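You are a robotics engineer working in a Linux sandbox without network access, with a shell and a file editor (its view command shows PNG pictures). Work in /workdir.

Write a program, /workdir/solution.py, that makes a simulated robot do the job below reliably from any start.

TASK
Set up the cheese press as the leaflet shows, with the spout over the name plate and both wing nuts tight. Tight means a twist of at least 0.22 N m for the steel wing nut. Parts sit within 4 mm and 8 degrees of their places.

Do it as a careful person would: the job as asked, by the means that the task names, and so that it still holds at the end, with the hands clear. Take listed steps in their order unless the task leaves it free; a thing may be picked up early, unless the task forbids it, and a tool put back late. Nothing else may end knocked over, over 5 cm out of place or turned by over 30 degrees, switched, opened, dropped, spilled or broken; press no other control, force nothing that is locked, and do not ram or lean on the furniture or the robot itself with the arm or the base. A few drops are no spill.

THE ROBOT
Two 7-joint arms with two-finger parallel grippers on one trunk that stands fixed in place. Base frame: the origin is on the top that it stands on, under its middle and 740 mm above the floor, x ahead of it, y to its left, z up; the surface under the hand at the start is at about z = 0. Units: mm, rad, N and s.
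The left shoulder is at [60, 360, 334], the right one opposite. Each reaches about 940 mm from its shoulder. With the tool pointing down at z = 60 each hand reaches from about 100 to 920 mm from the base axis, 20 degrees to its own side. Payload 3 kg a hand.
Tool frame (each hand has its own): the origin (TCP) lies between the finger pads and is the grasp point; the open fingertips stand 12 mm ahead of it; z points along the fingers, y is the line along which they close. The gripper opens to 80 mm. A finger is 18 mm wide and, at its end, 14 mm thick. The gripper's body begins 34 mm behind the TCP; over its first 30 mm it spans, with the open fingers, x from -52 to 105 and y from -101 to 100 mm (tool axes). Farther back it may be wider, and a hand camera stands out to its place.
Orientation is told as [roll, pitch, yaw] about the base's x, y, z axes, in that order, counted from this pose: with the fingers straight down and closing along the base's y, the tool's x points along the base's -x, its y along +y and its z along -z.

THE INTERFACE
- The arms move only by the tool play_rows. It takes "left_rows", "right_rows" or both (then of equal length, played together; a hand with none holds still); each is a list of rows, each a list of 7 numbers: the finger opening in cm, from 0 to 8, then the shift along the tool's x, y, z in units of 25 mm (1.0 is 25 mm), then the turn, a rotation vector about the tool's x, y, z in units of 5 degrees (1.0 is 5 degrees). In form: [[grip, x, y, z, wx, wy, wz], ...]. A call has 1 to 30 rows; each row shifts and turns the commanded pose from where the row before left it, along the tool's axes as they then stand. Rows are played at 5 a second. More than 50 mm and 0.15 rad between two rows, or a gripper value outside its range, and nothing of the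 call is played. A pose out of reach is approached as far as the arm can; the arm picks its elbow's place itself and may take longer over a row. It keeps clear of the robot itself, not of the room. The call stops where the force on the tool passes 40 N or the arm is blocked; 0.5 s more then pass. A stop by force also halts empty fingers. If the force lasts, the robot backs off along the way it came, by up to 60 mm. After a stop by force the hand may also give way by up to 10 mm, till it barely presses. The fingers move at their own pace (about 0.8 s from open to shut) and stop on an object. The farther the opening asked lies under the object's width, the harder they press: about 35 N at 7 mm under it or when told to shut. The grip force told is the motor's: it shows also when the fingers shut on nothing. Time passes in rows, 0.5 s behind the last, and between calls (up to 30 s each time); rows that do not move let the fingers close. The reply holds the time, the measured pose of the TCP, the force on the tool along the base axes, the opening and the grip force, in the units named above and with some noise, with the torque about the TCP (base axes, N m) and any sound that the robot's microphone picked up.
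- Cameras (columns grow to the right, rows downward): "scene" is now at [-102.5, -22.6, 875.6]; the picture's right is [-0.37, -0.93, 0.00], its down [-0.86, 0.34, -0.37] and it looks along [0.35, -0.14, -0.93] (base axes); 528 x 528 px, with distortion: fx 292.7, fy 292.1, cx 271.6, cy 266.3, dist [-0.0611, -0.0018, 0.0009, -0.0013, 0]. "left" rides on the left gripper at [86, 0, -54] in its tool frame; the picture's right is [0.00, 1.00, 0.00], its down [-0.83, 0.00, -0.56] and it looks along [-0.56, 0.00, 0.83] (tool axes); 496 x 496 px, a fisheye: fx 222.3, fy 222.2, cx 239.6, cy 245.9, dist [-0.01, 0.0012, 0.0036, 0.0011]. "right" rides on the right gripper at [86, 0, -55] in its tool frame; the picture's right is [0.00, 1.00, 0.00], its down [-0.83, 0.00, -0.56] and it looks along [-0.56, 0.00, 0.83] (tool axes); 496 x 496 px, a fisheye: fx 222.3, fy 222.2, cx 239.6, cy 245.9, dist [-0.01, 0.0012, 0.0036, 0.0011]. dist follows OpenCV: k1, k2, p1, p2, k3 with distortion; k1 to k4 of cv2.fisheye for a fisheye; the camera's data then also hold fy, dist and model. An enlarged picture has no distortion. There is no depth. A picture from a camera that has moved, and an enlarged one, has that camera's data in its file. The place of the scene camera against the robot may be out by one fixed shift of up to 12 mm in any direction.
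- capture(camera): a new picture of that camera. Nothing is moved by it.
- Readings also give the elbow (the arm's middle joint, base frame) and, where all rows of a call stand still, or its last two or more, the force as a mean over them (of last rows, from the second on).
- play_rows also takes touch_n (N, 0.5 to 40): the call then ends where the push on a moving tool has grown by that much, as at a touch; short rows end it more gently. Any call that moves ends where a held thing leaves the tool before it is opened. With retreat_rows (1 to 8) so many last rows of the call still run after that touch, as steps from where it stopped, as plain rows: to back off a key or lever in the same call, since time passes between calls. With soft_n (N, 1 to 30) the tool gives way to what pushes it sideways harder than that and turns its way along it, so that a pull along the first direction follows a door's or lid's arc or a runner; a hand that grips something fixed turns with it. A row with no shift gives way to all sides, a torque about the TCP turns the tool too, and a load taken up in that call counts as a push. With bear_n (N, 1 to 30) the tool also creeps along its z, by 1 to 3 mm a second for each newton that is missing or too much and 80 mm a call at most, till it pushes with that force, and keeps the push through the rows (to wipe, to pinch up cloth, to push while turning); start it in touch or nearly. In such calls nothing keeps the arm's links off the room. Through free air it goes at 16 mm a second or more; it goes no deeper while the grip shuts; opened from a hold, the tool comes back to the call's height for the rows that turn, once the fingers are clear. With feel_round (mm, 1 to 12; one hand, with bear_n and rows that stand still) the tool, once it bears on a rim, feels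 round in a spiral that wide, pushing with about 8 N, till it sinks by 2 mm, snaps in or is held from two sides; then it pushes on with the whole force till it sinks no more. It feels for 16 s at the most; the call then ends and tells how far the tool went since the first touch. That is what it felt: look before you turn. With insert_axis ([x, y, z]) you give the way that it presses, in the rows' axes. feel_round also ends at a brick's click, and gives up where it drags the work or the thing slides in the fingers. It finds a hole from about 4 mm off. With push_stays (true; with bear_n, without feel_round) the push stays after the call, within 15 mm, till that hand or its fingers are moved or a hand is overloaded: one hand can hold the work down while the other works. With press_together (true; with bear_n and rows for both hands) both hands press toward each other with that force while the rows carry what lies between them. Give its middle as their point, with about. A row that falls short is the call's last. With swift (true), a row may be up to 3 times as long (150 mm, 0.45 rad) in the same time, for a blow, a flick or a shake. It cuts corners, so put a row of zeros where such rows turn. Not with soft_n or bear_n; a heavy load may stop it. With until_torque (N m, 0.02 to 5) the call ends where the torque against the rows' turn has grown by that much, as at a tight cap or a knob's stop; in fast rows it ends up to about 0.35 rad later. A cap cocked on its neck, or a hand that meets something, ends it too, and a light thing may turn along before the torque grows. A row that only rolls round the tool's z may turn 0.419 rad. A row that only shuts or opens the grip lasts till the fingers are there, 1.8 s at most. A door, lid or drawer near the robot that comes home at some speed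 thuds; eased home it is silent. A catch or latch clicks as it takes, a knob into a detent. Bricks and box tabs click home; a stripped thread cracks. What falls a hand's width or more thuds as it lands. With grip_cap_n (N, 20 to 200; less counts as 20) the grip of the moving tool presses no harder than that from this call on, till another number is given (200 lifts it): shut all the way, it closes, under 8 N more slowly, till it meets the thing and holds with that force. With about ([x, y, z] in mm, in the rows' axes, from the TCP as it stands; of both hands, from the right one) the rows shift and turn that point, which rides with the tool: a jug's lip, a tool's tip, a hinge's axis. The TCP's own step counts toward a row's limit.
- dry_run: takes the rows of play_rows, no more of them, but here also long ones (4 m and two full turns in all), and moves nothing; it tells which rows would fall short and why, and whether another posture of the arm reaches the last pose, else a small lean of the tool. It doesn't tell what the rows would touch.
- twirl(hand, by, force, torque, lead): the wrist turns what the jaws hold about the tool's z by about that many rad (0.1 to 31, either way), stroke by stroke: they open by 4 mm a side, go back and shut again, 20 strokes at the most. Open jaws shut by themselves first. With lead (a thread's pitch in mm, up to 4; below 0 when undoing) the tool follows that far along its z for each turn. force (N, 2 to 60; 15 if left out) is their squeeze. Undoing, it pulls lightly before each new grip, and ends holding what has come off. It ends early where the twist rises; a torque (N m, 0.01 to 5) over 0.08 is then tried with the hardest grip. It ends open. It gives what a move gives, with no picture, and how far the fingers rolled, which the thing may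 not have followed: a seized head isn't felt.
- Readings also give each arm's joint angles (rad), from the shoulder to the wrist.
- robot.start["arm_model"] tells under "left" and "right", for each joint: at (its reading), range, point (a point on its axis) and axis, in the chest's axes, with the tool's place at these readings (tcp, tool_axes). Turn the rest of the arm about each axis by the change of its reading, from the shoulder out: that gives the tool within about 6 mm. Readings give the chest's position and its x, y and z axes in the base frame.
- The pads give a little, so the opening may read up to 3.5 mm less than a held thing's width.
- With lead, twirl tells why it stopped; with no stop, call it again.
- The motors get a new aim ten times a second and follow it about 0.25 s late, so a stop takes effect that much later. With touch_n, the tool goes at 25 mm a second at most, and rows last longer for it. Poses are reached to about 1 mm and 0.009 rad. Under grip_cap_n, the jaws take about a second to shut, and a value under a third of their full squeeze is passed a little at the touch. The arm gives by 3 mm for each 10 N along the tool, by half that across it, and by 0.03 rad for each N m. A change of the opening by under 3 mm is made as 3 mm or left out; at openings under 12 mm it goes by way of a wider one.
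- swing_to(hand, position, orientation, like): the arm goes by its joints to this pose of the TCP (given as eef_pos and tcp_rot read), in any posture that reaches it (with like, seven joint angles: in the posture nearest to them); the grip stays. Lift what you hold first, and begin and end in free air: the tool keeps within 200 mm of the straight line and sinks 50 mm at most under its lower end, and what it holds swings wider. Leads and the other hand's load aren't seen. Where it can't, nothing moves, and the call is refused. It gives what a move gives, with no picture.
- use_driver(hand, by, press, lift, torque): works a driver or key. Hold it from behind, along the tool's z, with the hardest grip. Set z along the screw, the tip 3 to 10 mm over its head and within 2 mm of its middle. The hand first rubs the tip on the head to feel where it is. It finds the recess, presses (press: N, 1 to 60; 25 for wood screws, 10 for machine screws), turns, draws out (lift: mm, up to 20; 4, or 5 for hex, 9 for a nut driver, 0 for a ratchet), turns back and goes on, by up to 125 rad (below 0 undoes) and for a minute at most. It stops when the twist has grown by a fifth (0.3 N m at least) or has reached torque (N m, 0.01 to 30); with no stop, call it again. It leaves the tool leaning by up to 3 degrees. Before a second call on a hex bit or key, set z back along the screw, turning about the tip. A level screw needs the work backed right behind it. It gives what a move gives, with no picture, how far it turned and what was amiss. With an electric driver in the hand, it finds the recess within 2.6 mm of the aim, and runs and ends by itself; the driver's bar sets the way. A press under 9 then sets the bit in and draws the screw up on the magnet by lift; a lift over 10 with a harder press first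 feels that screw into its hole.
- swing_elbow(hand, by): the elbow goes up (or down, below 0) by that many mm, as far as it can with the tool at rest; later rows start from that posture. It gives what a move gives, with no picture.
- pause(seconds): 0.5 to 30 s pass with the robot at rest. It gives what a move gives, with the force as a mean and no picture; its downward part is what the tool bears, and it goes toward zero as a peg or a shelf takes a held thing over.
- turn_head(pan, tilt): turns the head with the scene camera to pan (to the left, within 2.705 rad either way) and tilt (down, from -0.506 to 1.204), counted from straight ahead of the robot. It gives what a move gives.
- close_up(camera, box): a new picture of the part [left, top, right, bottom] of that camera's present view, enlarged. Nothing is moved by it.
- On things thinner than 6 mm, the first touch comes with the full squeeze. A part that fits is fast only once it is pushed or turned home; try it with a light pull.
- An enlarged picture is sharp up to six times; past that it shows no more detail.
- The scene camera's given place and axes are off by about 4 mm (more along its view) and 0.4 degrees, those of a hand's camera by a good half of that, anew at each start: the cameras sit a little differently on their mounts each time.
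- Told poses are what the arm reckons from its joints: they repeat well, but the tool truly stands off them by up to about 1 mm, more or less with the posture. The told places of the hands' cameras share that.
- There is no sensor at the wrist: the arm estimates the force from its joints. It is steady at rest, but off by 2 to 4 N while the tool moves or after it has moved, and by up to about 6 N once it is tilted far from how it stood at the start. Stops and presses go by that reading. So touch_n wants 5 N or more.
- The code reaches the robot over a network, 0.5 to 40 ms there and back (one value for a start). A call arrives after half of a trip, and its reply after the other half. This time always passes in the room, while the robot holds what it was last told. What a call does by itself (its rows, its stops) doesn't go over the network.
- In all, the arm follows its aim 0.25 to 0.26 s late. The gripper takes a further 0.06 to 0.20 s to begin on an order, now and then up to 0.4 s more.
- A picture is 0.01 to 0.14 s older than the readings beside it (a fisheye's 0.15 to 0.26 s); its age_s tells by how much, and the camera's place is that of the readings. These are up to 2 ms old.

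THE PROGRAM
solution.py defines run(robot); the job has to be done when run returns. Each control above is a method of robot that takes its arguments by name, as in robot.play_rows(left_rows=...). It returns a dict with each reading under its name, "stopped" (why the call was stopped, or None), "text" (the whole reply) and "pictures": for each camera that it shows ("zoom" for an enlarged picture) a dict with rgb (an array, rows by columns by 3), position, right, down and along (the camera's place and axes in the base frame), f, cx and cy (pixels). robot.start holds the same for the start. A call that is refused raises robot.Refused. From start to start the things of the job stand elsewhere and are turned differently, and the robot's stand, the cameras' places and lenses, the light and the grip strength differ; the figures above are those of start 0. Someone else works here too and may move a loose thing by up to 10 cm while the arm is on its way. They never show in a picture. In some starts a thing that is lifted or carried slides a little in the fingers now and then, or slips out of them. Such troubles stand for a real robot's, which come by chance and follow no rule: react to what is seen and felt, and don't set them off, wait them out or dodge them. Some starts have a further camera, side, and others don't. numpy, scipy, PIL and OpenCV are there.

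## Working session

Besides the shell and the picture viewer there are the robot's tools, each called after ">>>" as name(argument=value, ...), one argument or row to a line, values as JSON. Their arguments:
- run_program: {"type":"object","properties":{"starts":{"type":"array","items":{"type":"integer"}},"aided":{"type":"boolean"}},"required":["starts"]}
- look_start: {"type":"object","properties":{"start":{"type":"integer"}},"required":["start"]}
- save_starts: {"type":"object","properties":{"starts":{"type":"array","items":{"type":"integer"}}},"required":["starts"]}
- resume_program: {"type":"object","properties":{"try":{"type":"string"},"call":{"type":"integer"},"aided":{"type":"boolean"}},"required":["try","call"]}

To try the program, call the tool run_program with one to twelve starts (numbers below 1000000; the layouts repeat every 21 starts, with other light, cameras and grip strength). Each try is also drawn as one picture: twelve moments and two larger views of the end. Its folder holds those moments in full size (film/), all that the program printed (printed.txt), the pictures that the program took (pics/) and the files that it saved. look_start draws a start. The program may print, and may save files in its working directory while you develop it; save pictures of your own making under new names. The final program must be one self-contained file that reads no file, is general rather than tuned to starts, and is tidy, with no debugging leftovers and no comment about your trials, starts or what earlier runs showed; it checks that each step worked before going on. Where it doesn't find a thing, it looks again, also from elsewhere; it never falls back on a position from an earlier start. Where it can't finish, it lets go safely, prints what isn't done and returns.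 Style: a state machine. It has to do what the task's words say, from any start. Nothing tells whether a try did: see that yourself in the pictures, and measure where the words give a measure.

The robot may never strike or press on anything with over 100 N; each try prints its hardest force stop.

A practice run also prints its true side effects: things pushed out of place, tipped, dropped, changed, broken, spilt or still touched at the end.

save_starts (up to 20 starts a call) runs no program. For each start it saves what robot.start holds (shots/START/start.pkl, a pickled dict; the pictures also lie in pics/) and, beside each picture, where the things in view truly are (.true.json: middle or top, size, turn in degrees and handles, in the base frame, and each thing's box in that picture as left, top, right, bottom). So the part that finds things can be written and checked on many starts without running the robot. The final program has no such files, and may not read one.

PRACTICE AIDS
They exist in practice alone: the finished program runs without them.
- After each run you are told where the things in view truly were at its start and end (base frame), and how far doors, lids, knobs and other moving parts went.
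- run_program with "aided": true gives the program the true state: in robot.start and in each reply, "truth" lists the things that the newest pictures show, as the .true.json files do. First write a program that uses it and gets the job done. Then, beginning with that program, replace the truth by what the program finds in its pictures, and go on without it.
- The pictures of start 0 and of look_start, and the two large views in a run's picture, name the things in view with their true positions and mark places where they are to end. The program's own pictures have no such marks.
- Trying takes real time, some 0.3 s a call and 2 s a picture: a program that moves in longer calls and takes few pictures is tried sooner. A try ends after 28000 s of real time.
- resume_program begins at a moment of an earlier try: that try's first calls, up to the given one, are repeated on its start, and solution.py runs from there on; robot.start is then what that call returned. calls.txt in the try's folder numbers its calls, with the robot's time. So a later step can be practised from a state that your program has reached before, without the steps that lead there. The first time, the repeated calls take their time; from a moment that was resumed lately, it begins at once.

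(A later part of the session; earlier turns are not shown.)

>>> run_program(
  starts=[109,110,111,112,114,115,117,119,121,118,108,122],
  aided=true,
)

```text
start 109: the program ran to its end; ended at 955 s after 758 calls; force stops 0; side effects: none; picture: runs/039_start109/film.png
truly, at the start (base frame, mm): press base middle [325.0, -199.0, 110.0], turned 89.0 degrees; drip tray middle [208.0, 60.0, 10.0], turned 134.0 degrees; curd hoop middle [150.0, -212.0, 38.0], turned 12.0 degrees; follower disc middle [301.0, -404.0, 18.0], turned 45.0 degrees; pusher block middle [461.0, -76.0, 26.0], turned -37.0 degrees; press beam middle [170.0, -531.0, 11.0], turned 82.0 degrees; press spring middle [393.0, -532.0, 16.0], turned 68.0 degrees; press spring middle [312.0, -578.0, 16.0], turned -167.0 degrees; steel wing nut middle [328.0, -514.0, 9.0], turned 4.0 degrees; steel wing nut middle [214.0, -365.0, 9.0], turned 95.0 degrees; canning jar middle [690.0, 180.0, 84.0], turned -76.0 degrees; cheese press leaflet middle [633.0, -384.0, 133.0], turned -86.0 degrees; canning jar middle [680.0, 300.0, 63.0], turned -90.0 degrees
truly, at the end (base frame, mm): press base middle [325.0, -199.0, 110.0], turned 89.0 degrees; drip tray middle [340.0, -200.0, 41.0], turned 90.0 degrees; curd hoop middle [325.0, -200.0, 73.0], turned 103.0 degrees; follower disc middle [325.0, -200.0, 101.0], turned -33.0 degrees; pusher block middle [326.0, -199.0, 121.0], turned -68.0 degrees; press beam middle [324.0, -199.0, 158.0], turned -91.0 degrees; press spring middle [324.0, -287.0, 187.0], turned 97.0 degrees; press spring middle [326.0, -111.0, 184.0], turned -84.0 degrees; steel wing nut middle [324.0, -287.0, 214.0], turned 89.0 degrees; steel wing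 nut middle [326.0, -111.0, 212.0], turned -156.0 degrees
The cheese press is set up, and both wing nuts are tight.

start 110: the program ran to its end; ended at 1014 s after 833 calls; force stops 0; side effects: none; picture: runs/039_start110/film.png
truly, at the start (base frame, mm): press base middle [368.0, 265.0, 110.0], turned -96.0 degrees; drip tray middle [259.0, 558.0, 10.0], turned -54.0 degrees; curd hoop middle [365.0, 9.0, 38.0], turned -85.0 degrees; follower disc middle [422.0, -153.0, 18.0], turned 99.0 degrees; pusher block middle [514.0, 464.0, 26.0], turned 154.0 degrees; press beam middle [135.0, -144.0, 11.0], turned -114.0 degrees; press spring middle [196.0, 99.0, 16.0], turned 63.0 degrees; press spring middle [235.0, 43.0, 16.0], turned -42.0 degrees; steel wing nut middle [283.0, -82.0, 9.0], turned -85.0 degrees; steel wing nut middle [83.0, 153.0, 9.0], turned 136.0 degrees; cheese press leaflet middle [613.0, 91.0, 133.0], turned -82.0 degrees; canning jar middle [620.0, -330.0, 63.0], turned -104.0 degrees; canning jar middle [690.0, 680.0, 84.0], turned -76.0 degrees
truly, at the end (base frame, mm): press base middle [368.0, 265.0, 110.0], turned -96.0 degrees; drip tray middle [353.0, 268.0, 41.0], turned -97.0 degrees; curd hoop middle [367.0, 265.0, 73.0], turned -60.0 degrees; follower disc middle [368.0, 266.0, 101.0], turned 148.0 degrees; pusher block middle [367.0, 266.0, 121.0], turned 72.0 degrees; press beam middle [369.0, 266.0, 158.0], turned 84.0 degrees; press spring middle [358.0, 177.0, 184.0], turned 31.0 degrees; press spring middle [378.0, 352.0, 187.0], turned 25.0 degrees; steel wing nut middle [378.0, 352.0, 214.0], turned 175.0 degrees; steel wing nut middle [358.0, 177.0, 212.0], turned 11.0 degrees
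carry: the right arm was hindered: stopped (right hand): the held thing left the tool; the commanded pose is now the measured one
The cheese press is set up, and both wing nuts are tight.

start 111: the program ran to its end; ended at 1083 s after 952 calls; force stops 0; side effects: none; picture: runs/039_start111/film.png
truly, at the start (base frame, mm): press base middle [482.0, 424.0, 110.0], turned 103.0 degrees; drip tray middle [148.0, 556.0, 10.0], turned 18.0 degrees; curd hoop middle [372.0, 52.0, 38.0], turned -92.0 degrees; follower disc middle [446.0, -57.0, 18.0], turned -86.0 degrees; pusher block middle [451.0, 190.0, 26.0], turned 27.0 degrees; press beam middle [216.0, 6.0, 11.0], turned -108.0 degrees; press spring middle [315.0, 246.0, 16.0], turned -147.0 degrees; press spring middle [116.0, 158.0, 16.0], turned 75.0 degrees; steel wing nut middle [228.0, -246.0, 9.0], turned 65.0 degrees; steel wing nut middle [285.0, -187.0, 9.0], turned -5.0 degrees; cheese press leaflet middle [621.0, 24.0, 133.0], turned -92.0 degrees; canning jar middle [620.0, -330.0, 63.0], turned -104.0 degrees; canning jar middle [690.0, 680.0, 84.0], turned -76.0 degrees
truly, at the end (base frame, mm): press base middle [482.0, 425.0, 110.0], turned 103.0 degrees; drip tray middle [495.0, 428.0, 41.0], turned 102.0 degrees; curd hoop middle [482.0, 424.0, 73.0], turned -48.0 degrees; follower disc middle [481.0, 424.0, 101.0], turned 25.0 degrees; pusher block middle [481.0, 425.0, 121.0], turned 67.0 degrees; press beam middle [482.0, 424.0, 158.0], turned -77.0 degrees; press spring middle [500.0, 338.0, 186.0], turned 108.0 degrees; press spring middle [462.0, 510.0, 185.0], turned 125.0 degrees; steel wing nut middle [462.0, 510.0, 212.0], turned -90.0 degrees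; steel wing nut middle [501.0, 339.0, 213.0], turned 135.0 degrees
grasp: the left arm was hindered: stopped in row 5 (left hand): the held thing left the tool; the commanded pose is now the measured one
carry: the right arm was hindered: stopped (right hand): the held thing left the tool; the commanded pose is now the measured one
grasp: the left arm was hindered: stopped in row 4 (left hand): the held thing left the tool; the commanded pose is now the measured one
The cheese press is set up, and both wing nuts are tight.

start 112: the program ran to its end; ended at 950 s after 780 calls; force stops 0; side effects: none; picture: runs/039_start112/film.png
truly, at the start (base frame, mm): press base middle [372.0, 57.0, 110.0], turned -101.0 degrees; drip tray middle [488.0, 326.0, 10.0], turned -3.0 degrees; curd hoop middle [156.0, 8.0, 38.0], turned -174.0 degrees; follower disc middle [352.0, -332.0, 18.0], turned 178.0 degrees; pusher block middle [196.0, 113.0, 26.0], turned -167.0 degrees; press beam middle [440.0, -212.0, 11.0], turned 90.0 degrees; press spring middle [68.0, -104.0, 16.0], turned 14.0 degrees; press spring middle [351.0, -233.0, 16.0], turned 72.0 degrees; steel wing nut middle [256.0, -179.0, 9.0], turned 43.0 degrees; steel wing nut middle [318.0, -180.0, 9.0], turned -104.0 degrees; cheese press leaflet middle [617.0, -192.0, 133.0], turned -87.0 degrees; canning jar middle [620.0, -530.0, 63.0], turned -104.0 degrees; canning jar middle [690.0, 480.0, 84.0], turned -76.0 degrees
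truly, at the end (base frame, mm): press base middle [372.0, 57.0, 110.0], turned -101.0 degrees; drip tray middle [358.0, 61.0, 41.0], turned -101.0 degrees; curd hoop middle [372.0, 57.0, 73.0], turned 180.0 degrees; follower disc middle [372.0, 58.0, 101.0], turned -178.0 degrees; pusher block middle [372.0, 57.0, 121.0], turned 164.0 degrees; press beam middle [372.0, 57.0, 158.0], turned 79.0 degrees; press spring middle [355.0, -30.0, 185.0], turned 32.0 degrees; press spring middle [389.0, 143.0, 186.0], turned 105.0 degrees; steel wing nut middle [355.0, -29.0, 212.0], turned -146.0 degrees; steel wing nut middle [389.0, 143.0, 213.0], turned -152.0 degrees
The cheese press is set up, and both wing nuts are tight.

start 114: the program ran to its end; ended at 929 s after 774 calls; force stops 0; side effects: none; picture: runs/039_start114/film.png
truly, at the start (base frame, mm): press base middle [351.0, -224.0, 110.0], turned -87.0 degrees; drip tray middle [343.0, 35.0, 10.0], turned 24.0 degrees; curd hoop middle [388.0, -430.0, 38.0], turned -95.0 degrees; follower disc middle [447.0, -604.0, 18.0], turned 168.0 degrees; pusher block middle [177.0, -133.0, 26.0], turned 98.0 degrees; press beam middle [334.0, -648.0, 11.0], turned -102.0 degrees; press spring middle [214.0, -623.0, 16.0], turned -161.0 degrees; press spring middle [282.0, -486.0, 16.0], turned 19.0 degrees; steel wing nut middle [159.0, -609.0, 9.0], turned -113.0 degrees; steel wing nut middle [288.0, -407.0, 9.0], turned 42.0 degrees; canning jar middle [690.0, 180.0, 84.0], turned -76.0 degrees
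truly, at the end (base frame, mm): press base middle [351.0, -224.0, 110.0], turned -87.0 degrees; drip tray middle [336.0, -225.0, 41.0], turned -87.0 degrees; curd hoop middle [351.0, -223.0, 73.0], turned 6.0 degrees; follower disc middle [351.0, -224.0, 101.0], turned -26.0 degrees; pusher block middle [350.0, -224.0, 121.0], turned 114.0 degrees; press beam middle [350.0, -225.0, 158.0], turned 93.0 degrees; press spring middle [346.0, -136.0, 186.0], turned -49.0 degrees; press spring middle [356.0, -313.0, 184.0], turned 54.0 degrees; steel wing nut middle [356.0, -312.0, 212.0], turned 151.0 degrees; steel wing nut middle [346.0, -137.0, 214.0], turned -28.0 degrees
The cheese press is set up, and both wing nuts are tight.

start 115: the program ran to its end; ended at 1168 s after 982 calls; force stops 0; side effects: none; picture: runs/039_start115/film.png
truly, at the start (base frame, mm): press base middle [363.0, -135.0, 110.0], turned -105.0 degrees; drip tray middle [261.0, 132.0, 10.0], turned 161.0 degrees; curd hoop middle [268.0, -392.0, 38.0], turned 84.0 degrees; follower disc middle [92.0, -172.0, 18.0], turned -51.0 degrees; pusher block middle [539.0, -24.0, 26.0], turned -177.0 degrees; press beam middle [183.0, -508.0, 11.0], turned 3.0 degrees; press spring middle [452.0, -475.0, 16.0], turned -148.0 degrees; press spring middle [108.0, -593.0, 16.0], turned -44.0 degrees; steel wing nut middle [424.0, -419.0, 9.0], turned -100.0 degrees; steel wing nut middle [281.0, -619.0, 9.0], turned -2.0 degrees; cheese press leaflet middle [631.0, -323.0, 133.0], turned -90.0 degrees; canning jar middle [620.0, -730.0, 63.0], turned -104.0 degrees; canning jar middle [690.0, 280.0, 84.0], turned -76.0 degrees
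truly, at the end (base frame, mm): press base middle [363.0, -135.0, 110.0], turned -105.0 degrees; drip tray middle [350.0, -130.0, 41.0], turned -106.0 degrees; curd hoop middle [363.0, -135.0, 73.0], turned 156.0 degrees; follower disc middle [363.0, -133.0, 101.0], turned -36.0 degrees; pusher block middle [363.0, -133.0, 121.0], turned 121.0 degrees; press beam middle [364.0, -136.0, 158.0], turned -105.0 degrees; press spring middle [387.0, -51.0, 186.0], turned -98.0 degrees; press spring middle [340.0, -221.0, 185.0], turned 67.0 degrees; steel wing nut middle [386.0, -50.0, 214.0], turned -3.0 degrees; steel wing nut middle [340.0, -220.0, 212.0], turned -18.0 degrees
grasp: the right arm was hindered: stopped in row 4 (right hand): the held thing left the tool; the commanded pose is now the measured one
grasp: the left arm was hindered: stopped in row 6 (left hand): the held thing left the tool; the commanded pose is now the measured one
grasp: the right arm was hindered: stopped in row 8 (right hand): the held thing left the tool; the commanded pose is now the measured one
grasp: the right arm was hindered: stopped in row 7 (right hand): the held thing left the tool; the commanded pose is now the measured one
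The cheese press is set up, and both wing nuts are tight.

start 117: the program ran to its end; ended at 1112 s after 939 calls; force stops 0; side effects: none; picture: runs/039_start117/film.png
truly, at the start (base frame, mm): press base middle [373.0, 246.0, 110.0], turned 180.0 degrees; drip tray middle [233.0, 494.0, 10.0], turned 84.0 degrees; curd hoop middle [378.0, 29.0, 38.0], turned 162.0 degrees; follower disc middle [336.0, -136.0, 18.0], turned -7.0 degrees; pusher block middle [385.0, 441.0, 26.0], turned -124.0 degrees; press beam middle [232.0, 27.0, 11.0], turned -76.0 degrees; press spring middle [120.0, 173.0, 16.0], turned -132.0 degrees; press spring middle [187.0, -125.0, 16.0], turned -91.0 degrees; steel wing nut middle [128.0, 35.0, 9.0], turned -29.0 degrees; steel wing nut middle [451.0, -116.0, 9.0], turned 108.0 degrees; cheese press leaflet middle [623.0, 77.0, 133.0], turned -91.0 degrees; canning jar middle [690.0, 680.0, 84.0], turned -76.0 degrees; canning jar middle [680.0, 800.0, 63.0], turned -90.0 degrees; canning jar middle [540.0, 880.0, 63.0], turned -104.0 degrees; canning jar middle [620.0, -330.0, 63.0], turned -104.0 degrees
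truly, at the end (base frame, mm): press base middle [373.0, 246.0, 110.0], turned 180.0 degrees; drip tray middle [373.0, 260.0, 41.0], turned 180.0 degrees; curd hoop middle [373.0, 246.0, 73.0], turned 157.0 degrees; follower disc middle [373.0, 246.0, 101.0], turned 52.0 degrees; pusher block middle [374.0, 246.0, 121.0], turned -168.0 degrees; press beam middle [372.0, 245.0, 158.0], turned -1.0 degrees; press spring middle [284.0, 246.0, 184.0], turned -143.0 degrees; press spring middle [460.0, 245.0, 186.0], turned -17.0 degrees; steel wing nut middle [285.0, 246.0, 212.0], turned 91.0 degrees; steel wing nut middle [461.0, 245.0, 214.0], turned 54.0 degrees
The cheese press is set up, and both wing nuts are tight.

start 119: the program ran to its end; ended at 937 s after 772 calls; force stops 0; side effects: none; picture: runs/039_start119/film.png
truly, at the start (base frame, mm): press base middle [336.0, 163.0, 110.0], turned -104.0 degrees; drip tray middle [248.0, 458.0, 10.0], turned -70.0 degrees; curd hoop middle [138.0, 176.0, 38.0], turned -57.0 degrees; follower disc middle [405.0, -261.0, 18.0], turned -117.0 degrees; pusher block middle [441.0, 474.0, 26.0], turned -58.0 degrees; press beam middle [290.0, -133.0, 11.0], turned -91.0 degrees; press spring middle [176.0, -208.0, 16.0], turned -31.0 degrees; press spring middle [236.0, -209.0, 16.0], turned 45.0 degrees; steel wing nut middle [224.0, -112.0, 9.0], turned -97.0 degrees; steel wing nut middle [413.0, -62.0, 9.0], turned 137.0 degrees; cheese press leaflet middle [616.0, -43.0, 133.0], turned -93.0 degrees; canning jar middle [690.0, 580.0, 84.0], turned -76.0 degrees; canning jar middle [540.0, 780.0, 63.0], turned -104.0 degrees; canning jar middle [680.0, 700.0, 63.0], turned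 -90.0 degrees
truly, at the end (base frame, mm): press base middle [336.0, 163.0, 110.0], turned -104.0 degrees; drip tray middle [321.0, 166.0, 41.0], turned -104.0 degrees; curd hoop middle [335.0, 163.0, 73.0], turned -60.0 degrees; follower disc middle [334.0, 163.0, 101.0], turned -74.0 degrees; pusher block middle [334.0, 163.0, 121.0], turned -132.0 degrees; press beam middle [336.0, 163.0, 158.0], turned -105.0 degrees; press spring middle [314.0, 77.0, 184.0], turned -8.0 degrees; press spring middle [358.0, 247.0, 187.0], turned 54.0 degrees; steel wing nut middle [358.0, 248.0, 214.0], turned -162.0 degrees; steel wing nut middle [314.0, 77.0, 212.0], turned 62.0 degrees
The cheese press is set up, and both wing nuts are tight.

start 121: the program ran to its end; ended at 956 s after 790 calls; force stops 0; side effects: none; picture: runs/039_start121/film.png
truly, at the start (base frame, mm): press base middle [350.0, 180.0, 110.0], turned 22.0 degrees; drip tray middle [253.0, 460.0, 10.0], turned -52.0 degrees; curd hoop middle [390.0, -74.0, 38.0], turned -2.0 degrees; follower disc middle [189.0, -82.0, 18.0], turned -176.0 degrees; pusher block middle [420.0, 395.0, 26.0], turned 79.0 degrees; press beam middle [203.0, -326.0, 11.0], turned -61.0 degrees; press spring middle [296.0, 23.0, 16.0], turned 32.0 degrees; press spring middle [221.0, 4.0, 16.0], turned -97.0 degrees; steel wing nut middle [316.0, -167.0, 9.0], turned -18.0 degrees; steel wing nut middle [479.0, -140.0, 9.0], turned 90.0 degrees; cheese press leaflet middle [638.0, 6.0, 133.0], turned -94.0 degrees; canning jar middle [690.0, 580.0, 84.0], turned -76.0 degrees; canning jar middle [620.0, -430.0, 63.0], turned -104.0 degrees
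truly, at the end (base frame, mm): press base middle [349.0, 181.0, 110.0], turned 22.0 degrees; drip tray middle [355.0, 167.0, 41.0], turned 23.0 degrees; curd hoop middle [350.0, 181.0, 73.0], turned 13.0 degrees; follower disc middle [350.0, 181.0, 101.0], turned 54.0 degrees; pusher block middle [349.0, 181.0, 121.0], turned 35.0 degrees; press beam middle [348.0, 181.0, 159.0], turned -158.0 degrees; press spring middle [431.0, 214.0, 184.0], turned 14.0 degrees; press spring middle [268.0, 149.0, 187.0], turned -91.0 degrees; steel wing nut middle [267.0, 148.0, 214.0], turned 89.0 degrees; steel wing nut middle [431.0, 214.0, 212.0], turned -148.0 degrees
The cheese press is set up, and both wing nuts are tight.

start 118: the program ran to its end; ended at 1025 s after 844 calls; force stops 0; side effects: none; picture: runs/039_start118/film.png
truly, at the start (base frame, mm): press base middle [286.0, -72.0, 110.0], turned 2.0 degrees; drip tray middle [274.0, 159.0, 10.0], turned -121.0 degrees; curd hoop middle [93.0, -212.0, 38.0], turned -83.0 degrees; follower disc middle [458.0, -345.0, 18.0], turned -96.0 degrees; pusher block middle [543.0, 102.0, 26.0], turned -178.0 degrees; press spring middle [448.0, -112.0, 16.0], turned 137.0 degrees; steel wing nut middle [240.0, -321.0, 9.0], turned -15.0 degrees; steel wing nut middle [340.0, -478.0, 9.0], turned 60.0 degrees; cheese press leaflet middle [633.0, -342.0, 133.0], turned -86.0 degrees; canning jar middle [690.0, 280.0, 84.0], turned -76.0 degrees
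truly, at the end (base frame, mm): press base middle [286.0, -72.0, 110.0], turned 2.0 degrees; drip tray middle [287.0, -87.0, 41.0], turned 2.0 degrees; curd hoop middle [287.0, -73.0, 73.0], turned 166.0 degrees; follower disc middle [286.0, -72.0, 101.0], turned -65.0 degrees; pusher block middle [286.0, -72.0, 121.0], turned 127.0 degrees; press beam middle [286.0, -72.0, 158.0], turned -178.0 degrees; press spring middle [198.0, -74.0, 186.0], turned 91.0 degrees; press spring middle [374.0, -69.0, 185.0], turned -172.0 degrees; steel wing nut middle [374.0, -70.0, 212.0], turned -59.0 degrees; steel wing nut middle [198.0, -75.0, 214.0], turned -6.0 degrees
The cheese press is set up, and both wing nuts are tight.

start 108: the program ran to its end; ended at 1181 s after 998 calls; force stops 0; side effects: none; picture: runs/039_start108/film.png
truly, at the start (base frame, mm): press base middle [366.0, 195.0, 110.0], turned -93.0 degrees; drip tray middle [345.0, 408.0, 10.0], turned 92.0 degrees; curd hoop middle [397.0, -50.0, 38.0], turned -148.0 degrees; follower disc middle [417.0, -185.0, 18.0], turned 77.0 degrees; pusher block middle [508.0, 292.0, 26.0], turned -180.0 degrees; press beam middle [239.0, -79.0, 11.0], turned 97.0 degrees; press spring middle [135.0, 166.0, 16.0], turned 160.0 degrees; press spring middle [126.0, 103.0, 16.0], turned -148.0 degrees; steel wing nut middle [200.0, -295.0, 9.0], turned -141.0 degrees; steel wing nut middle [214.0, 134.0, 9.0], turned -175.0 degrees; cheese press leaflet middle [634.0, 42.0, 133.0], turned -91.0 degrees; canning jar middle [690.0, 580.0, 84.0], turned -76.0 degrees; canning jar middle [680.0, 700.0, 63.0], turned -90.0 degrees; canning jar middle [540.0, 780.0, 63.0], turned -104.0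 degrees; canning jar middle [620.0, -430.0, 63.0], turned -104.0 degrees
truly, at the end (base frame, mm): press base middle [366.0, 195.0, 110.0], turned -94.0 degrees; drip tray middle [352.0, 195.0, 41.0], turned -93.0 degrees; curd hoop middle [365.0, 195.0, 73.0], turned -129.0 degrees; follower disc middle [366.0, 194.0, 101.0], turned 103.0 degrees; pusher block middle [366.0, 193.0, 121.0], turned 118.0 degrees; press beam middle [366.0, 194.0, 158.0], turned 86.0 degrees; press spring middle [360.0, 107.0, 185.0], turned 142.0 degrees; press spring middle [372.0, 282.0, 186.0], turned 92.0 degrees; steel wing nut middle [371.0, 282.0, 213.0], turned 3.0 degrees; steel wing nut middle [360.0, 107.0, 212.0], turned 88.0 degrees
carry: the left arm was hindered: stopped (left hand): the held thing left the tool; the commanded pose is now the measured one
grasp: the right arm was hindered: stopped in row 5 (right hand): the held thing left the tool; the commanded pose is now the measured one
grasp: the left arm was hindered: stopped in row 5 (left hand): the held thing left the tool; the commanded pose is now the measured one
choose: no arm can move the wing nut
choose: no arm can move the wing nut
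choose: no arm can move the wing nut
The cheese press is set up, and both wing nuts are tight.

start 122: the program ran to its end; ended at 1005 s after 846 calls; force stops 0; side effects: none; picture: runs/039_start122/film.png
truly, at the start (base frame, mm): press base middle [380.0, 171.0, 110.0], turned -81.0 degrees; drip tray middle [341.0, 485.0, 10.0], turned -72.0 degrees; curd hoop middle [390.0, -69.0, 38.0], turned -97.0 degrees; follower disc middle [345.0, -249.0, 18.0], turned -171.0 degrees; pusher block middle [163.0, 141.0, 26.0], turned -161.0 degrees; press beam middle [106.0, -66.0, 11.0], turned 101.0 degrees; press spring middle [272.0, -86.0, 16.0], turned -163.0 degrees; press spring middle [197.0, 221.0, 16.0], turned -179.0 degrees; steel wing nut middle [232.0, -306.0, 9.0], turned 37.0 degrees; steel wing nut middle [210.0, -34.0, 9.0], turned 51.0 degrees; cheese press leaflet middle [637.0, -124.0, 133.0], turned -94.0 degrees; canning jar middle [620.0, -430.0, 63.0], turned -104.0 degrees
truly, at the end (base frame, mm): press base middle [379.0, 171.0, 110.0], turned -81.0 degrees; drip tray middle [366.0, 169.0, 41.0], turned -81.0 degrees; curd hoop middle [379.0, 172.0, 73.0], turned -46.0 degrees; follower disc middle [379.0, 173.0, 101.0], turned -148.0 degrees; pusher block middle [379.0, 173.0, 121.0], turned 179.0 degrees; press beam middle [380.0, 171.0, 158.0], turned 99.0 degrees; press spring middle [394.0, 84.0, 184.0], turned -151.0 degrees; press spring middle [366.0, 258.0, 187.0], turned 158.0 degrees; steel wing nut middle [394.0, 84.0, 211.0], turned 64.0 degrees; steel wing nut middle [366.0, 258.0, 215.0], turned -144.0 degrees
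grasp: the left arm was hindered: stopped in row 6 (left hand): the held thing left the tool; the commanded pose is now the measured one
The cheese press is set up, and both wing nuts are tight.
```

```bash
cd /workdir; python3 dev/sm.py 039 | cut -c1-220 | head -90
```

```text
039_start108 drip[0.7 0. ] 1° curd[ 0.1 -1. ] foll[1.  0.1] push[2.  0.1]
039_start109 drip[-1. -1.] 1° curd[-1. -0.] foll[-1. -0.] push[ 0. -1.]
039_start110 drip[-1.2 -1.2] -1° curd[ 0.1 -1. ] foll[-1.  -0.1] push[-0.9 -1.1]
039_start111 drip[0.2 0.7] -1° curd[-1.   0.2] foll[-0.7  1.2] push[0.2 1. ]
039_start112 drip[-1.3 -0.5] 0° curd[0. 0.] foll[-1.  -0.2] push[0. 0.]
039_start114 drip[ 0.2 -1. ] 0° curd[-1.   0.1] foll[0. 0.] push[-0.1 -1. ]
039_start115 drip[-1.2  0.1] -1° curd[0. 0.] foll[-1.9 -0.5] push[-1.9 -0.5]
039_start117 drip[0. 0.] 0° curd[0. 0.] foll[0. 0.] push[-1. -0.]
039_start118 drip[ 0.5 -1. ] 0° curd[ 1. -1.] foll[0. 0.] push[0. 0.]
039_start119 drip[ 0.7 -1.3] 0° curd[ 0.2 -1. ] foll[ 0.5 -1.9] push[ 0.5 -1.9]
039_start121 drip[ 0.1 -1.2] 1° curd[ 0.9 -0.4] foll[ 0.9 -0.4] push[0. 0.]
039_start122 drip[-0.1  0.8] 0° curd[-1.   0.2] foll[-2.   0.3] push[-2.   0.3]
```

```bash
cd /workdir; cat dev/aid.py | head -150; ls runs/039_start109; cat runs/039_start109/printed.txt | head
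```

```text
import time as _time, pickle as _pickle
np.set_printoptions(precision=2,suppress=True,linewidth=200)
_LOG=[None]; _N=[0]; _P=[0]; _REC=[]; _SNAP=[]; _JOB=[None]; _ST=['']
KINDS={'cheese press leaflet':LEAFLET,'press base':BASE,'drip tray':TRAY,'curd hoop':HOOP,'press beam':BEAM,'follower disc':FOLLOWER,'press spring':SPRING,'steel wing nut':NUT,'pusher block':PUSHER}
BYNAME={k.name:k for k in KINDS.values()}
def log(*a):
    if _LOG[0] is None: _LOG[0]=open('log.txt','w')
    print(*a,file=_LOG[0],flush=True)
_print=print
def print(*a,**k):
    _print(*a,**k)
    if 'file' not in k: log('!!',*a)
_call=Link.call
def _logged(self,name,**kw):
    _N[0]+=1
    try: r=_call(self,name,**kw)
    except Trouble as e:
        log('  #%d'%_N[0],name,'REFUSED',e,kw if name=='swing_to' else ''); raise
    if r.get('truth'): self.truth=r['truth']
    if name in('capture','close_up'):
        _P[0]+=1; log('  #%d pic %d %s'%(_N[0],_P[0],kw))
        _REC.append(dict(tag=_ST[0],call=_N[0],cam=kw['camera'],zoom=name=='close_up',truth=r.get('truth'),snap=snapshot(_JOB[0]),readings={k:v for k,v in self.readings.items() if k.startswith(('left_','right_'))}))
    h=kw.get('hand') or ('left' if 'left_rows' in kw else 'right' if 'right_rows' in kw else None)
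    if h and h+'_eef_pos' in r:
        ex=[l[:130] for l in r['text'].split('\n') if not l.startswith(('stops so far','left_','right_','chest','head','time','left joints','right joints'))]
        opt={k:v for k,v in kw.items() if k not in('left_rows','right_rows','hand','position','orientation','like')}
        log('  #%d %s %s t%.1f p%s r%s F%s T%s g%.1f/%.0f'%(_N[0],name[:5],h[0],r['time'],r[h+'_eef_pos'],r[h+'_tcp_rot'],r[h+'_wrist_force'],r[h+'_wrist_torque'],r[h+'_finger_gap'],r[h+'_grasp_force']),opt or '',ex or '', 'qerr %.2f'%np.abs(np.array(r[h+'_joint angles'])-kw['like']).max() if 'like' in kw else '',np.array(r[h+'_joint angles']) if 'like' in kw else '')
    return r
Link.call=_logged
def _pp(p): return None if p is None else (p.p.tolist(),p.R.tolist())
def _up(p): return None if p is None else Pose(np.array(p[0]),np.array(p[1]))
def _tp(t): return None if t is None else (t.kind.name,_pp(t.pose),t.on_press)
def _tu(t): return None if t is None else Thing(BYNAME[t[0]],_up(t[1]),1.0,t[2])
def snapshot(j):
    r=j.room; p=j.plan
    return dict(table=r.table,leaflet=_tp(r.leaflet),base=_tp(r.base),clutter=[tuple(map(float,c)) for c in r.clutter],loose=[_tp(t) for t in r.loose],placed=[_tp(t) for t in r.placed],
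      doubted=[(k.name,q.tolist()) for k,q in r.doubted],shift=[j.eyes[h].shift.tolist() for h in j.hands],opening=[h.opening for h in j.hands],aims=[_pp(h.aim) for h in j.hands],
      flags={k:(list(v) if isinstance(v,list) else v) for k,v in vars(j).items() if isinstance(v,(bool,int,float)) or k=='to_tighten'},poses={k:_pp(getattr(j,k)) for k in('aim','grip','grip_seen')},
      plan=p and dict(thing=_tp(p.thing),index=r.loose.index(p.thing) if p.thing in r.loose else None,pose=_pp(p.pose),grasp=_pp(p.grasp),side=p.pick.hand.side,pick=p.pick.entry.tolist(),idle=p.pick.idle.tolist(),put=p.put.entry.tolist(),to_press=p.to_press))
def restore(j,s):
    r=j.room; r.table=s['table']; r.leaflet=_tu(s['leaflet']); r.base=_tu(s['base']); r.clutter=list(s['clutter']); r.loose=[_tu(t) for t in s['loose']]; r.placed=[_tu(t) for t in s['placed']]
    r.doubted=[(BYNAME[k],np.array(q)) for k,q in s['doubted']]
    for h,sh,o,a in zip(j.hands,s['shift'],s['opening'],s['aims']): j.eyes[h].shift=np.array(sh); h.opening=o; h.aim=_up(a); h.load=Load(h.gap)
    for k,v in s['flags'].items(): setattr(j,k,v)
    for k,v in s['poses'].items(): setattr(j,k,_up(v))
    p=s['plan']
    if p:
        h=next(h for h in j.hands if h.side==p['side']); t=_tu(p['thing']) if p['index'] is None else r.loose[p['index']]
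        j.plan=Plan(0,next(x for x in STEPS[len(r.placed):] if x.kind is t.kind) if len(r.placed)<9 else STEPS[-1],t,_up(p['pose']),_up(p['grasp']),Reach(h,0,np.array(p['pick']),np.array(p['idle']),0),Reach(h,0,np.array(p['put']),np.array(p['idle']),0),p['to_press'])
        if j.grip: h.load=t.kind.load(j.grip,h.gap)
    j.planner.solids=r.solids()
def vs(kind,pose):
    T=[t for t in getattr(_JOB[0].link,'truth',None) or [] if KINDS.get(t['name']) is kind]; m=pose.apply(kind.middle)
    if not T: return 'at %s'%m.round(1)
    t=min(T,key=lambda t:np.linalg.norm(t['centre']-m))
    return 'at %s err %s yaw %.0f/%s tilt %.0f/%s'%(m.round(1),(m-t['centre']).round(1),np.degrees(pose.yaw),t['yaw'],np.degrees(np.arccos(np.clip(pose.R[2,2],-1,1))),t['tilt'])
def _wrap(cls,name,after):
    f=getattr(cls,name)
    def g(self,*a,**k):
        r=f(self,*a,**k); after(self,r,*a); return r
    setattr(cls,name,g)
_LAST=[None]
_refine=refine
def refine(*a,**k):
    _LAST[0]=_refine(*a,**k); return _LAST[0]
_locate=locate
def locate(shape,guesses,views,reach,*a,**k):
    f=_locate(shape,guesses,views,reach,*a,**k); _LAST[0]=f
    if _ST[0]!='survey': log('   locate m%.2f n%.0f moved %s %.1fdeg'%(f.match,f.count,(f.pose.p-guesses[0].p).round(1),np.degrees(wrap(f.pose.yaw-guesses[0].yaw))))
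    return f
_wrap(Room,'refit',lambda s,r,t,*a:log('=refit',t.kind.name,r,'m%.2f n%.0f'%(_LAST[0].match,_LAST[0].count),vs(t.kind,t.pose)))
_wrap(Room,'fit_press',lambda s,r,*a:log('=press',r,vs(BASE,s.base.pose)))
_wrap(Room,'greyness',lambda s,r,v,side:log('=grey',side,r))
_wrap(Room,'survey',lambda s,r,*a:[log('=found',t.kind.name,'%.2f'%t.match,vs(t.kind,t.pose)) for t in s.things]+[log('=clutter',s.table,np.array(s.clutter).round(0).tolist())])
_wrap(Job,'fit_in_hand',lambda s,r,*a:_FH.append(round(float(r.match),2)))
_FH=[]
def _gl(s,r,*a):
    log('=grip',s.plan.thing.kind.name,_FH,s.grip.p.round(1),vs(s.plan.thing.kind,s.hand.pose@s.grip)); _FH.clear()
_wrap(Job,'check_grip',_gl)
_wrap(Job,'let_in',lambda s,r,*a:log('=let_in',s.step.kind.name,r,'foot %.1f'%s.hand.pose.apply(s.grip.p)[2]))
_wrap(Job,'fork_over',lambda s,r,n:log('=nut',vs(NUT,n.pose),'z %.1f'%n.pose.p[2]))
_wrap(Fork,'stroke',lambda s,r,*a:log('=stroke',a,'%.2f'%r[0],r[1],'z %.1f'%s.nut.pose.p[2]))
_wrap(Job,'choose',lambda s,r:log('=plan',s.plan.thing.kind.name,s.hand.side,'cost %.1f (%.1f %.1f)'%(s.plan.cost,s.plan.pick.cost,s.plan.put.cost),'press' if s.plan.to_press else 'RELAY','grasp',s.plan.grasp.p.round(0),'lean %.2f'%np.arccos(-s.plan.grasp.R[2,2]),s.plan.pick.entry,s.plan.put.entry))
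def _state(name):
    f=getattr(Job,name)
    def g(self):
        _ST[0]=name; _SNAP.append((_N[0],name,snapshot(self))); t=_time.process_time()
        log('STATE',name,'call',_N[0],'t%.0f'%self.link.readings['time'],'placed',len(self.room.placed),'setbacks',self.setbacks)
        try: return f(self)
        finally: log('   cpu %s %.1f'%(name,_time.process_time()-t))
    setattr(Job,name,g)
for _s in State:
    if _s is not State.DONE: _state(_s.name.lower())
RANGES=[[-2.86234, 2.86234], [-1.72788, 1.72788], [-2.86234, 2.86234], [0.10472, 3.03687], [-2.86234, 2.86234], [-0.57596, 3.12414], [-3.64774, 2.07694]]
RESUME=None
def _dump():
    _pickle.dump(_REC,open('rec.pkl','wb')); _pickle.dump(_SNAP,open('states.pkl','wb'))
def guard(seconds):
    import threading,os,sys
    def stop():
        _print('GUARD: out of real time',flush=True); _dump()
        import faulthandler; faulthandler.dump_traceback(file=sys.stdout); sys.stdout.flush(); os._exit(3)
    t=threading.Timer(seconds,stop); t.daemon=True; t.start()
GUARD=3600
def run(robot):
    guard(GUARD)
    robot.start.setdefault('arm_model',{h:{'range':RANGES} for h in('left','right')})
    job=_JOB[0]=Job(robot); job.link.truth=robot.start.get('truth')
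    if RESUME:
        _N[0],name,snap=RESUME; restore(job,snap); job.start=lambda:State[name.upper()]
    try: job.run()
    finally:
        _dump()
        if robot.start.get('truth') is not None: log('END',[(t['name'],t['centre'],t['yaw'],t['tilt']) for t in job.link.call('capture',camera='scene')['truth']])
calls.txt
film
film.png
log.txt
pics
printed.txt
rec.pkl
solution.py
states.pkl
The cheese press is set up, and both wing nuts are tight.
```

View /workdir/runs/039_start108/film.png

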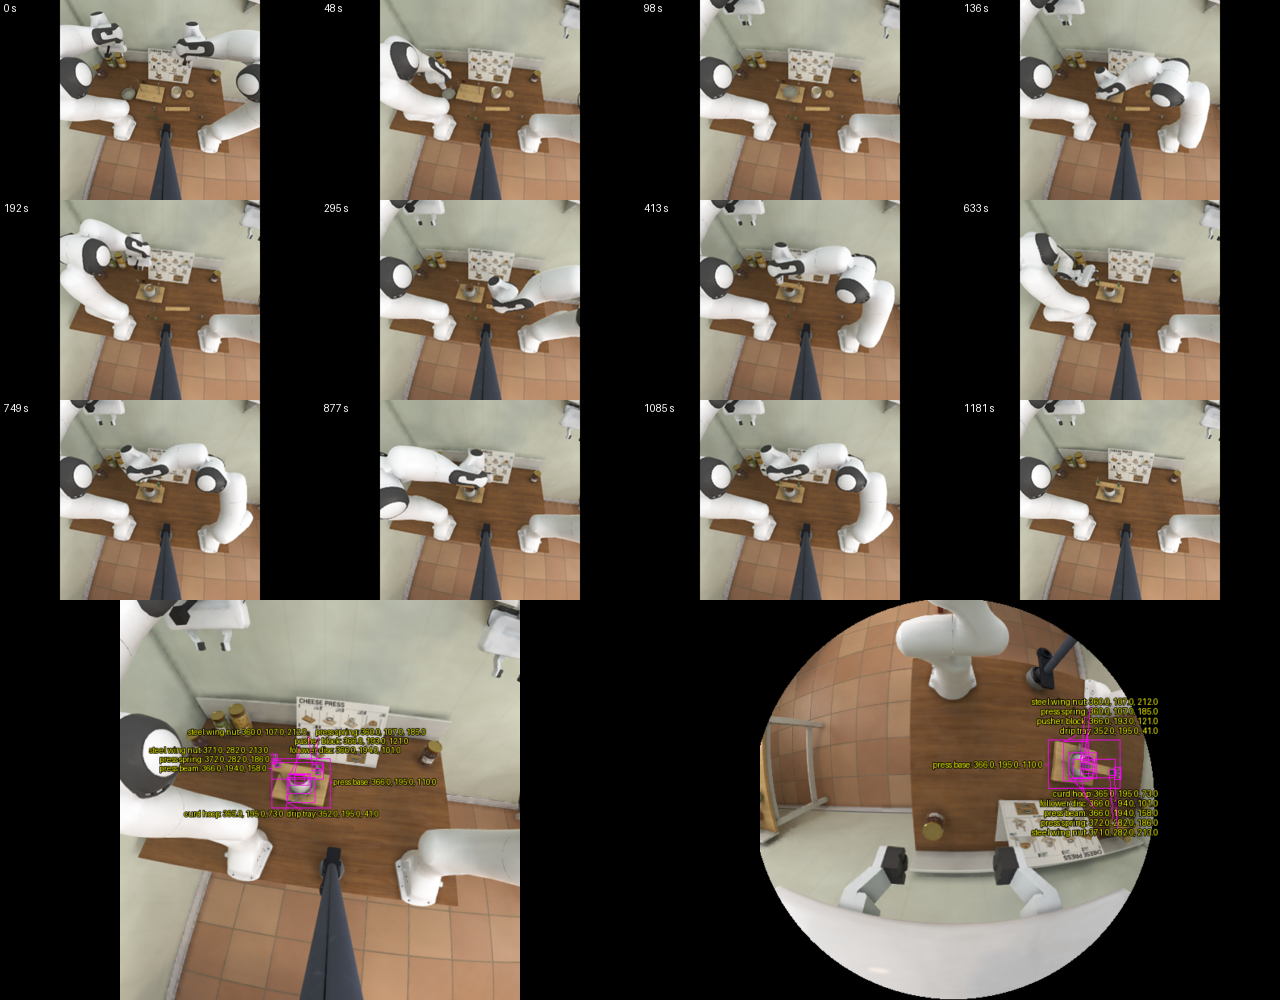

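```bash
cd /workdir; grep -n "STATE\|=plan\|!!\|=found wing" runs/039_start108/log.txt | cut -c1-170 | sed -n '55,140p'
```

```text
457:STATE approach call 302 t302 placed 4 setbacks 2
470:STATE grasp call 311 t322 placed 4 setbacks 2
478:STATE carry call 318 t330 placed 4 setbacks 2
484:STATE seat call 322 t342 placed 4 setbacks 2
508:STATE check call 342 t362 placed 4 setbacks 2
514:STATE choose call 345 t364 placed 5 setbacks 0
515:=plan spring right cost 4.0 (0.1 1.9) press grasp [-4.  0. 28.] lean 0.30 [ 1.39  0.28  0.01  2.28  0.13  0.87 -2.89] [ 1.08  0.46 -0.01  1.6   0.31  0.93 -1.14]
517:STATE approach call 345 t364 placed 5 setbacks 0
533:STATE grasp call 357 t382 placed 5 setbacks 0
543:STATE carry call 366 t391 placed 5 setbacks 0
549:STATE seat call 370 t395 placed 5 setbacks 0
576:STATE check call 393 t413 placed 5 setbacks 0
583:STATE choose call 397 t415 placed 6 setbacks 0
584:=plan spring right cost 3.4 (0.1 1.9) press grasp [ 4.  0. 28.] lean 0.30 [0.95 0.34 0.42 2.29 0.31 0.55 1.34] [0.9  0.1  0.01 2.08 0.35 1.01 1.29]
586:STATE approach call 397 t415 placed 6 setbacks 0
601:STATE grasp call 408 t428 placed 6 setbacks 0
612:STATE carry call 418 t437 placed 6 setbacks 0
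619:STATE seat call 423 t441 placed 6 setbacks 0
646:STATE check call 446 t459 placed 6 setbacks 0
653:STATE choose call 450 t462 placed 7 setbacks 0
654:=plan wing nut left cost 14.3 (7.2 1.0) press grasp [ 0.  8. 12.] lean 1.77 [ 1.75 -0.29 -0.89  2.98 -0.61  0.61 -0.04] [-0.44  0.12 -0.04  2.66  1.13  1.94  0.33]
656:STATE approach call 450 t462 placed 7 setbacks 0
672:STATE grasp call 462 t476 placed 7 setbacks 0
682:!! grasp: the left arm was hindered: stopped in row 5 (left hand): the held thing left the tool; the commanded pose is now the measured one
683:STATE recover call 471 t485 placed 7 setbacks 1
687:STATE survey call 474 t490 placed 7 setbacks 1
715:=found wing nut 0.75 at [ 201.2 -294.4    8.4] err [ 1.2  0.6 -0.6] yaw -141/-141.0 tilt 90/90
716:=found wing nut 0.64 at [670.4 590.3   7.4] err [454.4 466.3  -4.6] yaw 126/-163.0 tilt 119/0
719:STATE choose call 493 t500 placed 7 setbacks 1
720:=plan wing nut left cost 9.8 (1.0 4.9) RELAY grasp [0. 7. 9.] lean 1.57 [ 0.6   0.84  0.79  1.81 -0.47  0.63 -0.93] [ 0.47  0.45  0.38  2.07 -0.18  0.95 -2.96]
722:STATE approach call 493 t500 placed 7 setbacks 1
737:STATE grasp call 504 t519 placed 7 setbacks 1
746:STATE carry call 512 t532 placed 7 setbacks 1
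752:STATE lay_down call 516 t537 placed 7 setbacks 1
764:STATE survey call 526 t547 placed 7 setbacks 1
792:=found wing nut 0.80 at [412.2 -27.2   8.5] err [0.2 2.8 0.5] yaw 143/144.0 tilt 90/90
793:=found wing nut 0.64 at [671.1 600.4   8.5] err [455.1 476.4  -3.5] yaw 99/-163.0 tilt 90/0
796:STATE choose call 545 t558 placed 7 setbacks 1
797:=plan wing nut left cost 4.0 (0.2 0.3) press grasp [ 0.  5. 16.] lean 1.57 [ 1.63  0.46 -0.76  2.29  0.58  0.59 -1.81] [ 0.33  0.38 -0.44  2.1   0.51  2.26  0.17]
799:STATE approach call 545 t558 placed 7 setbacks 1
808:STATE level call 551 t573 placed 7 setbacks 1
829:STATE choose call 568 t588 placed 7 setbacks 2
830:=plan wing nut left cost 8.1 (1.8 1.0) press grasp [ 0.  8. 12.] lean 1.77 [ 1.09  0.34 -0.3   2.3   0.76  0.59 -2.02] [-0.44  0.12 -0.04  2.66  1.13  1.94  0.33]
832:STATE approach call 568 t588 placed 7 setbacks 2
846:STATE grasp call 578 t598 placed 7 setbacks 2
856:STATE carry call 587 t606 placed 7 setbacks 2
863:STATE seat call 592 t615 placed 7 setbacks 2
891:STATE check call 616 t631 placed 7 setbacks 2
899:STATE choose call 620 t633 placed 8 setbacks 0
901:!! choose: no arm can move the wing nut
902:STATE recover call 620 t633 placed 8 setbacks 1
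905:STATE survey call 622 t642 placed 8 setbacks 1
932:=found wing nut 0.80 at [369.7 283.2 220.4] err [-1.3  1.2 -0.6] yaw -3/-3.0 tilt 0/0
933:=found wing nut 0.63 at [671.1 580.2   7.4] err [ 300.1  298.2 -213.6] yaw 131/-3.0 tilt 119/0
936:STATE choose call 640 t649 placed 8 setbacks 1
938:!! choose: no arm can move the wing nut
939:STATE recover call 640 t649 placed 8 setbacks 2
941:STATE survey call 641 t658 placed 8 setbacks 2
967:=found wing nut 0.80 at [369.7 283.2 220.4] err [-1.3  1.2 -0.6] yaw -3/-3.0 tilt 0/0
968:=found wing nut 0.64 at [665.8 586.7  11.5] err [ 294.8  304.7 -209.6] yaw 82/-3.0 tilt 0/0
971:STATE choose call 658 t662 placed 8 setbacks 2
973:!! choose: no arm can move the wing nut
974:STATE recover call 658 t662 placed 8 setbacks 3
976:STATE survey call 659 t674 placed 8 setbacks 3
1002:=found wing nut 0.80 at [369.7 283.3 220.4] err [-1.3  1.3 -0.6] yaw -3/-3.0 tilt 0/0
1003:=found wing nut 0.38 at [216.4 127.9  11.4] err [ 0.4  3.9 -0.6] yaw 15/-163.0 tilt 0/0
1006:STATE choose call 676 t678 placed 8 setbacks 3
1007:=plan wing nut right cost 5.3 (3.4 0.0) press grasp [-0. -4. 22.] lean 0.30 [ 0.84  0.27  0.42  2.51  0.39  0.14 -0.97] [ 1.   -0.03 -0.    2.36 -0.    0.51  0.01]
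1009:STATE approach call 676 t678 placed 8 setbacks 3
1029:STATE grasp call 687 t697 placed 8 setbacks 3
1040:STATE carry call 697 t706 placed 8 setbacks 3
1047:STATE seat call 702 t711 placed 8 setbacks 3
1076:STATE check call 727 t730 placed 8 setbacks 3
1083:STATE run_down call 731 t732 placed 9 setbacks 0
1166:STATE run_down call 796 t825 placed 9 setbacks 1
1186:STATE tighten call 808 t840 placed 9 setbacks 0
1322:STATE tighten call 920 t1060 placed 9 setbacks 0
1384:STATE tighten call 968 t1148 placed 9 setbacks 0
1422:STATE finish call 996 t1178 placed 9 setbacks 0
1424:!! The cheese press is set up, and both wing nuts are tight.
```

```bash
cd /workdir; for s in 108 109 110 111 112 114 115 117 118 119 121 122; do echo "== $s"; grep "STATE tighten\|=stroke.*True" runs/039_start$s/log.txt | cut -c1-60 | tr '\n' ';' | sed 's/STATE tighten call [0-9]* t[0-9]* placed 9 setbacks/\n  T/g; s/=stroke//g'; echo; done
```

```text
== 108

  T 0; (0.07, 0.45) 1.96 True z 199.7; (0.07, 0.55) 0.04 True z 199.7;
  T 0; (0.07, 0.45) 0.94 True z 201.8; (0.07, 0.55) 1.10 True z 201.6; (0.07, 0.45) 0.14 True z 201.4; (0.07, 0.55) 0.04 True z 201.4;
  T 0; (0.07, 0.45) 0.02 True z 199.6; (0.07, 0.55) 0.02 True z 199.5;
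== 109

  T 0; (0.07, 0.45) 2.56 True z 198.8; (0.07, 0.55) 0.04 True z 198.8;
  T 0; (0.07, 0.45) 0.05 True z 202.1; (0.07, 0.55) 0.23 True z 202.0; (0.07, 0.55) 0.21 True z 202.0; (0.07, 0.55) 0.19 True z 201.9; (0.07, 0.55) 0.08 True z 201.9;
  T 0; (0.07, 0.45) 0.01 True z 199.5; (0.07, 0.55) 0.01 True z 199.5;
== 110

  T 0; (0.07, 0.45) 0.06 True z 199.1; (0.07, 0.55) 0.03 True z 199.1;
  T 0; (0.07, 0.45) 0.65 True z 202.0; (0.07, 0.45) 0.45 True z 201.9; (0.07, 0.55) 0.82 True z 201.7; (0.07, 0.45) 0.10 True z 201.7; (0.07, 0.45) 0.54 True z 201.4; (0.07, 0.45) 0.17 True z 201.3; (0.07, 0.55) 0.09 True z 201.3;
  T 0; (0.07, 0.45) 0.04 True z 201.7; (0.07, 0.55) 0.03 True z 201.7;
== 111

  T 0; (0.07, 0.45) 1.06 True z 201.2; (0.07, 0.55) 0.06 True z 201.2;
  T 0; (0.07, 0.45) 0.16 True z 202.2; (0.07, 0.55) 0.81 True z 202.1; (0.07, 0.55) 0.21 True z 202.0; (0.07, 0.55) 0.17 True z 202.0; (0.07, 0.55) 0.17 True z 202.0; (0.07, 0.55) 0.08 True z 201.9;
  T 0; (0.07, 0.45) 0.00 True z 201.1; (0.07, 0.55) 0.04 True z 201.1;
== 112

  T 0; (0.07, 0.45) 2.36 True z 200.8; (0.07, 0.55) 0.05 True z 200.8;
  T 0; (0.07, 0.45) 0.75 True z 203.2; (0.07, 0.45) 0.14 True z 202.7; (0.07, 0.55) 0.32 True z 202.6; (0.07, 0.55) 0.20 True z 202.6; (0.07, 0.55) 0.22 True z 202.6; (0.07, 0.55) 0.66 True z 202.4; (0.07, 0.55) 1.37 True z 202.1; (0.07, 0.55) 0.07 True z 202.1;
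  T 0; (0.07, 0.45) 0.05 True z 200.7; (0.07, 0.55) 0.00 True z 200.7;
== 114

  T 0; (0.07, 0.45) 0.29 True z 200.3; (0.07, 0.55) 0.10 True z 200.3;
  T 0; (0.07, 0.45) 0.16 True z 202.7; (0.07, 0.55) 0.22 True z 202.7; (0.07, 0.45) 0.09 True z 202.2; (0.07, 0.55) 0.11 True z 202.2;
  T 0; (0.07, 0.45) -0.01 True z 201.0; (0.07, 0.55) -0.01 True z 201.0;
== 115

  T 0; (0.07, 0.45) 0.07 True z 200.3; (0.07, 0.55) 0.10 True z 200.3;
  T 0; (0.07, 0.45) 1.65 True z 202.5; (0.07, 0.55) 0.30 True z 202.5; (0.07, 0.45) 0.37 True z 202.4; (0.07, 0.45) 0.19 True z 202.3; (0.07, 0.55) 0.12 True z 202.3;
  T 0; (0.07, 0.45) -0.05 True z 200.5; (0.07, 0.55) -0.00 True z 200.5;
== 117

  T 0; (0.07, 0.45) 0.91 True z 200.4; (0.07, 0.55) 0.95 True z 200.2; (0.07, 0.55) 0.09 True z 200.2;
  T 0; (0.07, 0.45) 0.29 True z 201.8; (0.07, 0.55) 0.16 True z 201.7; (0.07, 0.55) 0.32 True z 201.7; (0.07, 0.55) 0.16 True z 201.6; (0.07, 0.55) 0.67 True z 201.5; (0.07, 0.45) 0.13 True z 201.4; (0.07, 0.55) 0.21 True z 201.3; (0.07, 0.55) 0.01 True z 201.3;
  T 0; (0.07, 0.45) 0.05 True z 199.7; (0.07, 0.55) 0.03 True z 199.7;
== 118

  T 0; (0.07, 0.45) 0.49 True z 200.4; (0.07, 0.45) 0.04 True z 200.3; (0.07, 0.55) 0.02 True z 200.3;
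  T 0; (0.07, 0.45) 1.39 True z 202.3; (0.07, 0.45) 0.10 True z 202.1; (0.07, 0.55) 0.21 True z 202.1; (0.07, 0.55) 0.21 True z 202.1; (0.07, 0.55) 0.03 True z 202.0;
  T 0; (0.07, 0.45) -0.00 True z 200.2; (0.07, 0.55) 0.02 True z 200.2;
== 119

  T 0; (0.07, 0.45) 0.12 True z 199.0; (0.07, 0.55) 0.01 True z 199.0;
  T 0; (0.07, 0.45) 2.67 True z 202.3; (0.07, 0.45) 0.19 True z 201.8; (0.07, 0.55) 0.61 True z 201.7; (0.07, 0.55) 0.36 True z 201.6; (0.07, 0.55) 0.07 True z 201.6;
  T 0; (0.07, 0.45) 0.06 True z 201.4; (0.07, 0.55) 0.02 True z 201.4;
== 121

  T 0; (0.07, 0.45) 2.43 True z 200.5; (0.07, 0.55) 0.48 True z 200.4; (0.07, 0.55) 0.06 True z 200.3;
  T 0; (0.07, 0.45) 0.78 True z 201.9; (0.07, 0.55) 0.77 True z 201.7; (0.07, 0.55) 0.09 True z 201.7;
  T 0; (0.07, 0.45) 0.05 True z 201.0; (0.07, 0.55) 0.02 True z 201.0;
== 122

  T 0; (0.07, 0.45) 2.42 True z 200.1; (0.07, 0.55) 0.01 True z 200.1;
  T 0; (0.07, 0.45) 0.79 True z 202.4; (0.07, 0.55) 1.21 True z 202.1; (0.07, 0.55) 0.17 True z 202.1; (0.07, 0.45) 0.11 True z 202.0; (0.07, 0.55) 0.16 True z 202.0; (0.07, 0.55) 0.13 True z 202.0;
  T 0; (0.07, 0.45) 0.12 True z 199.3; (0.07, 0.55) 0.02 True z 199.3;
```

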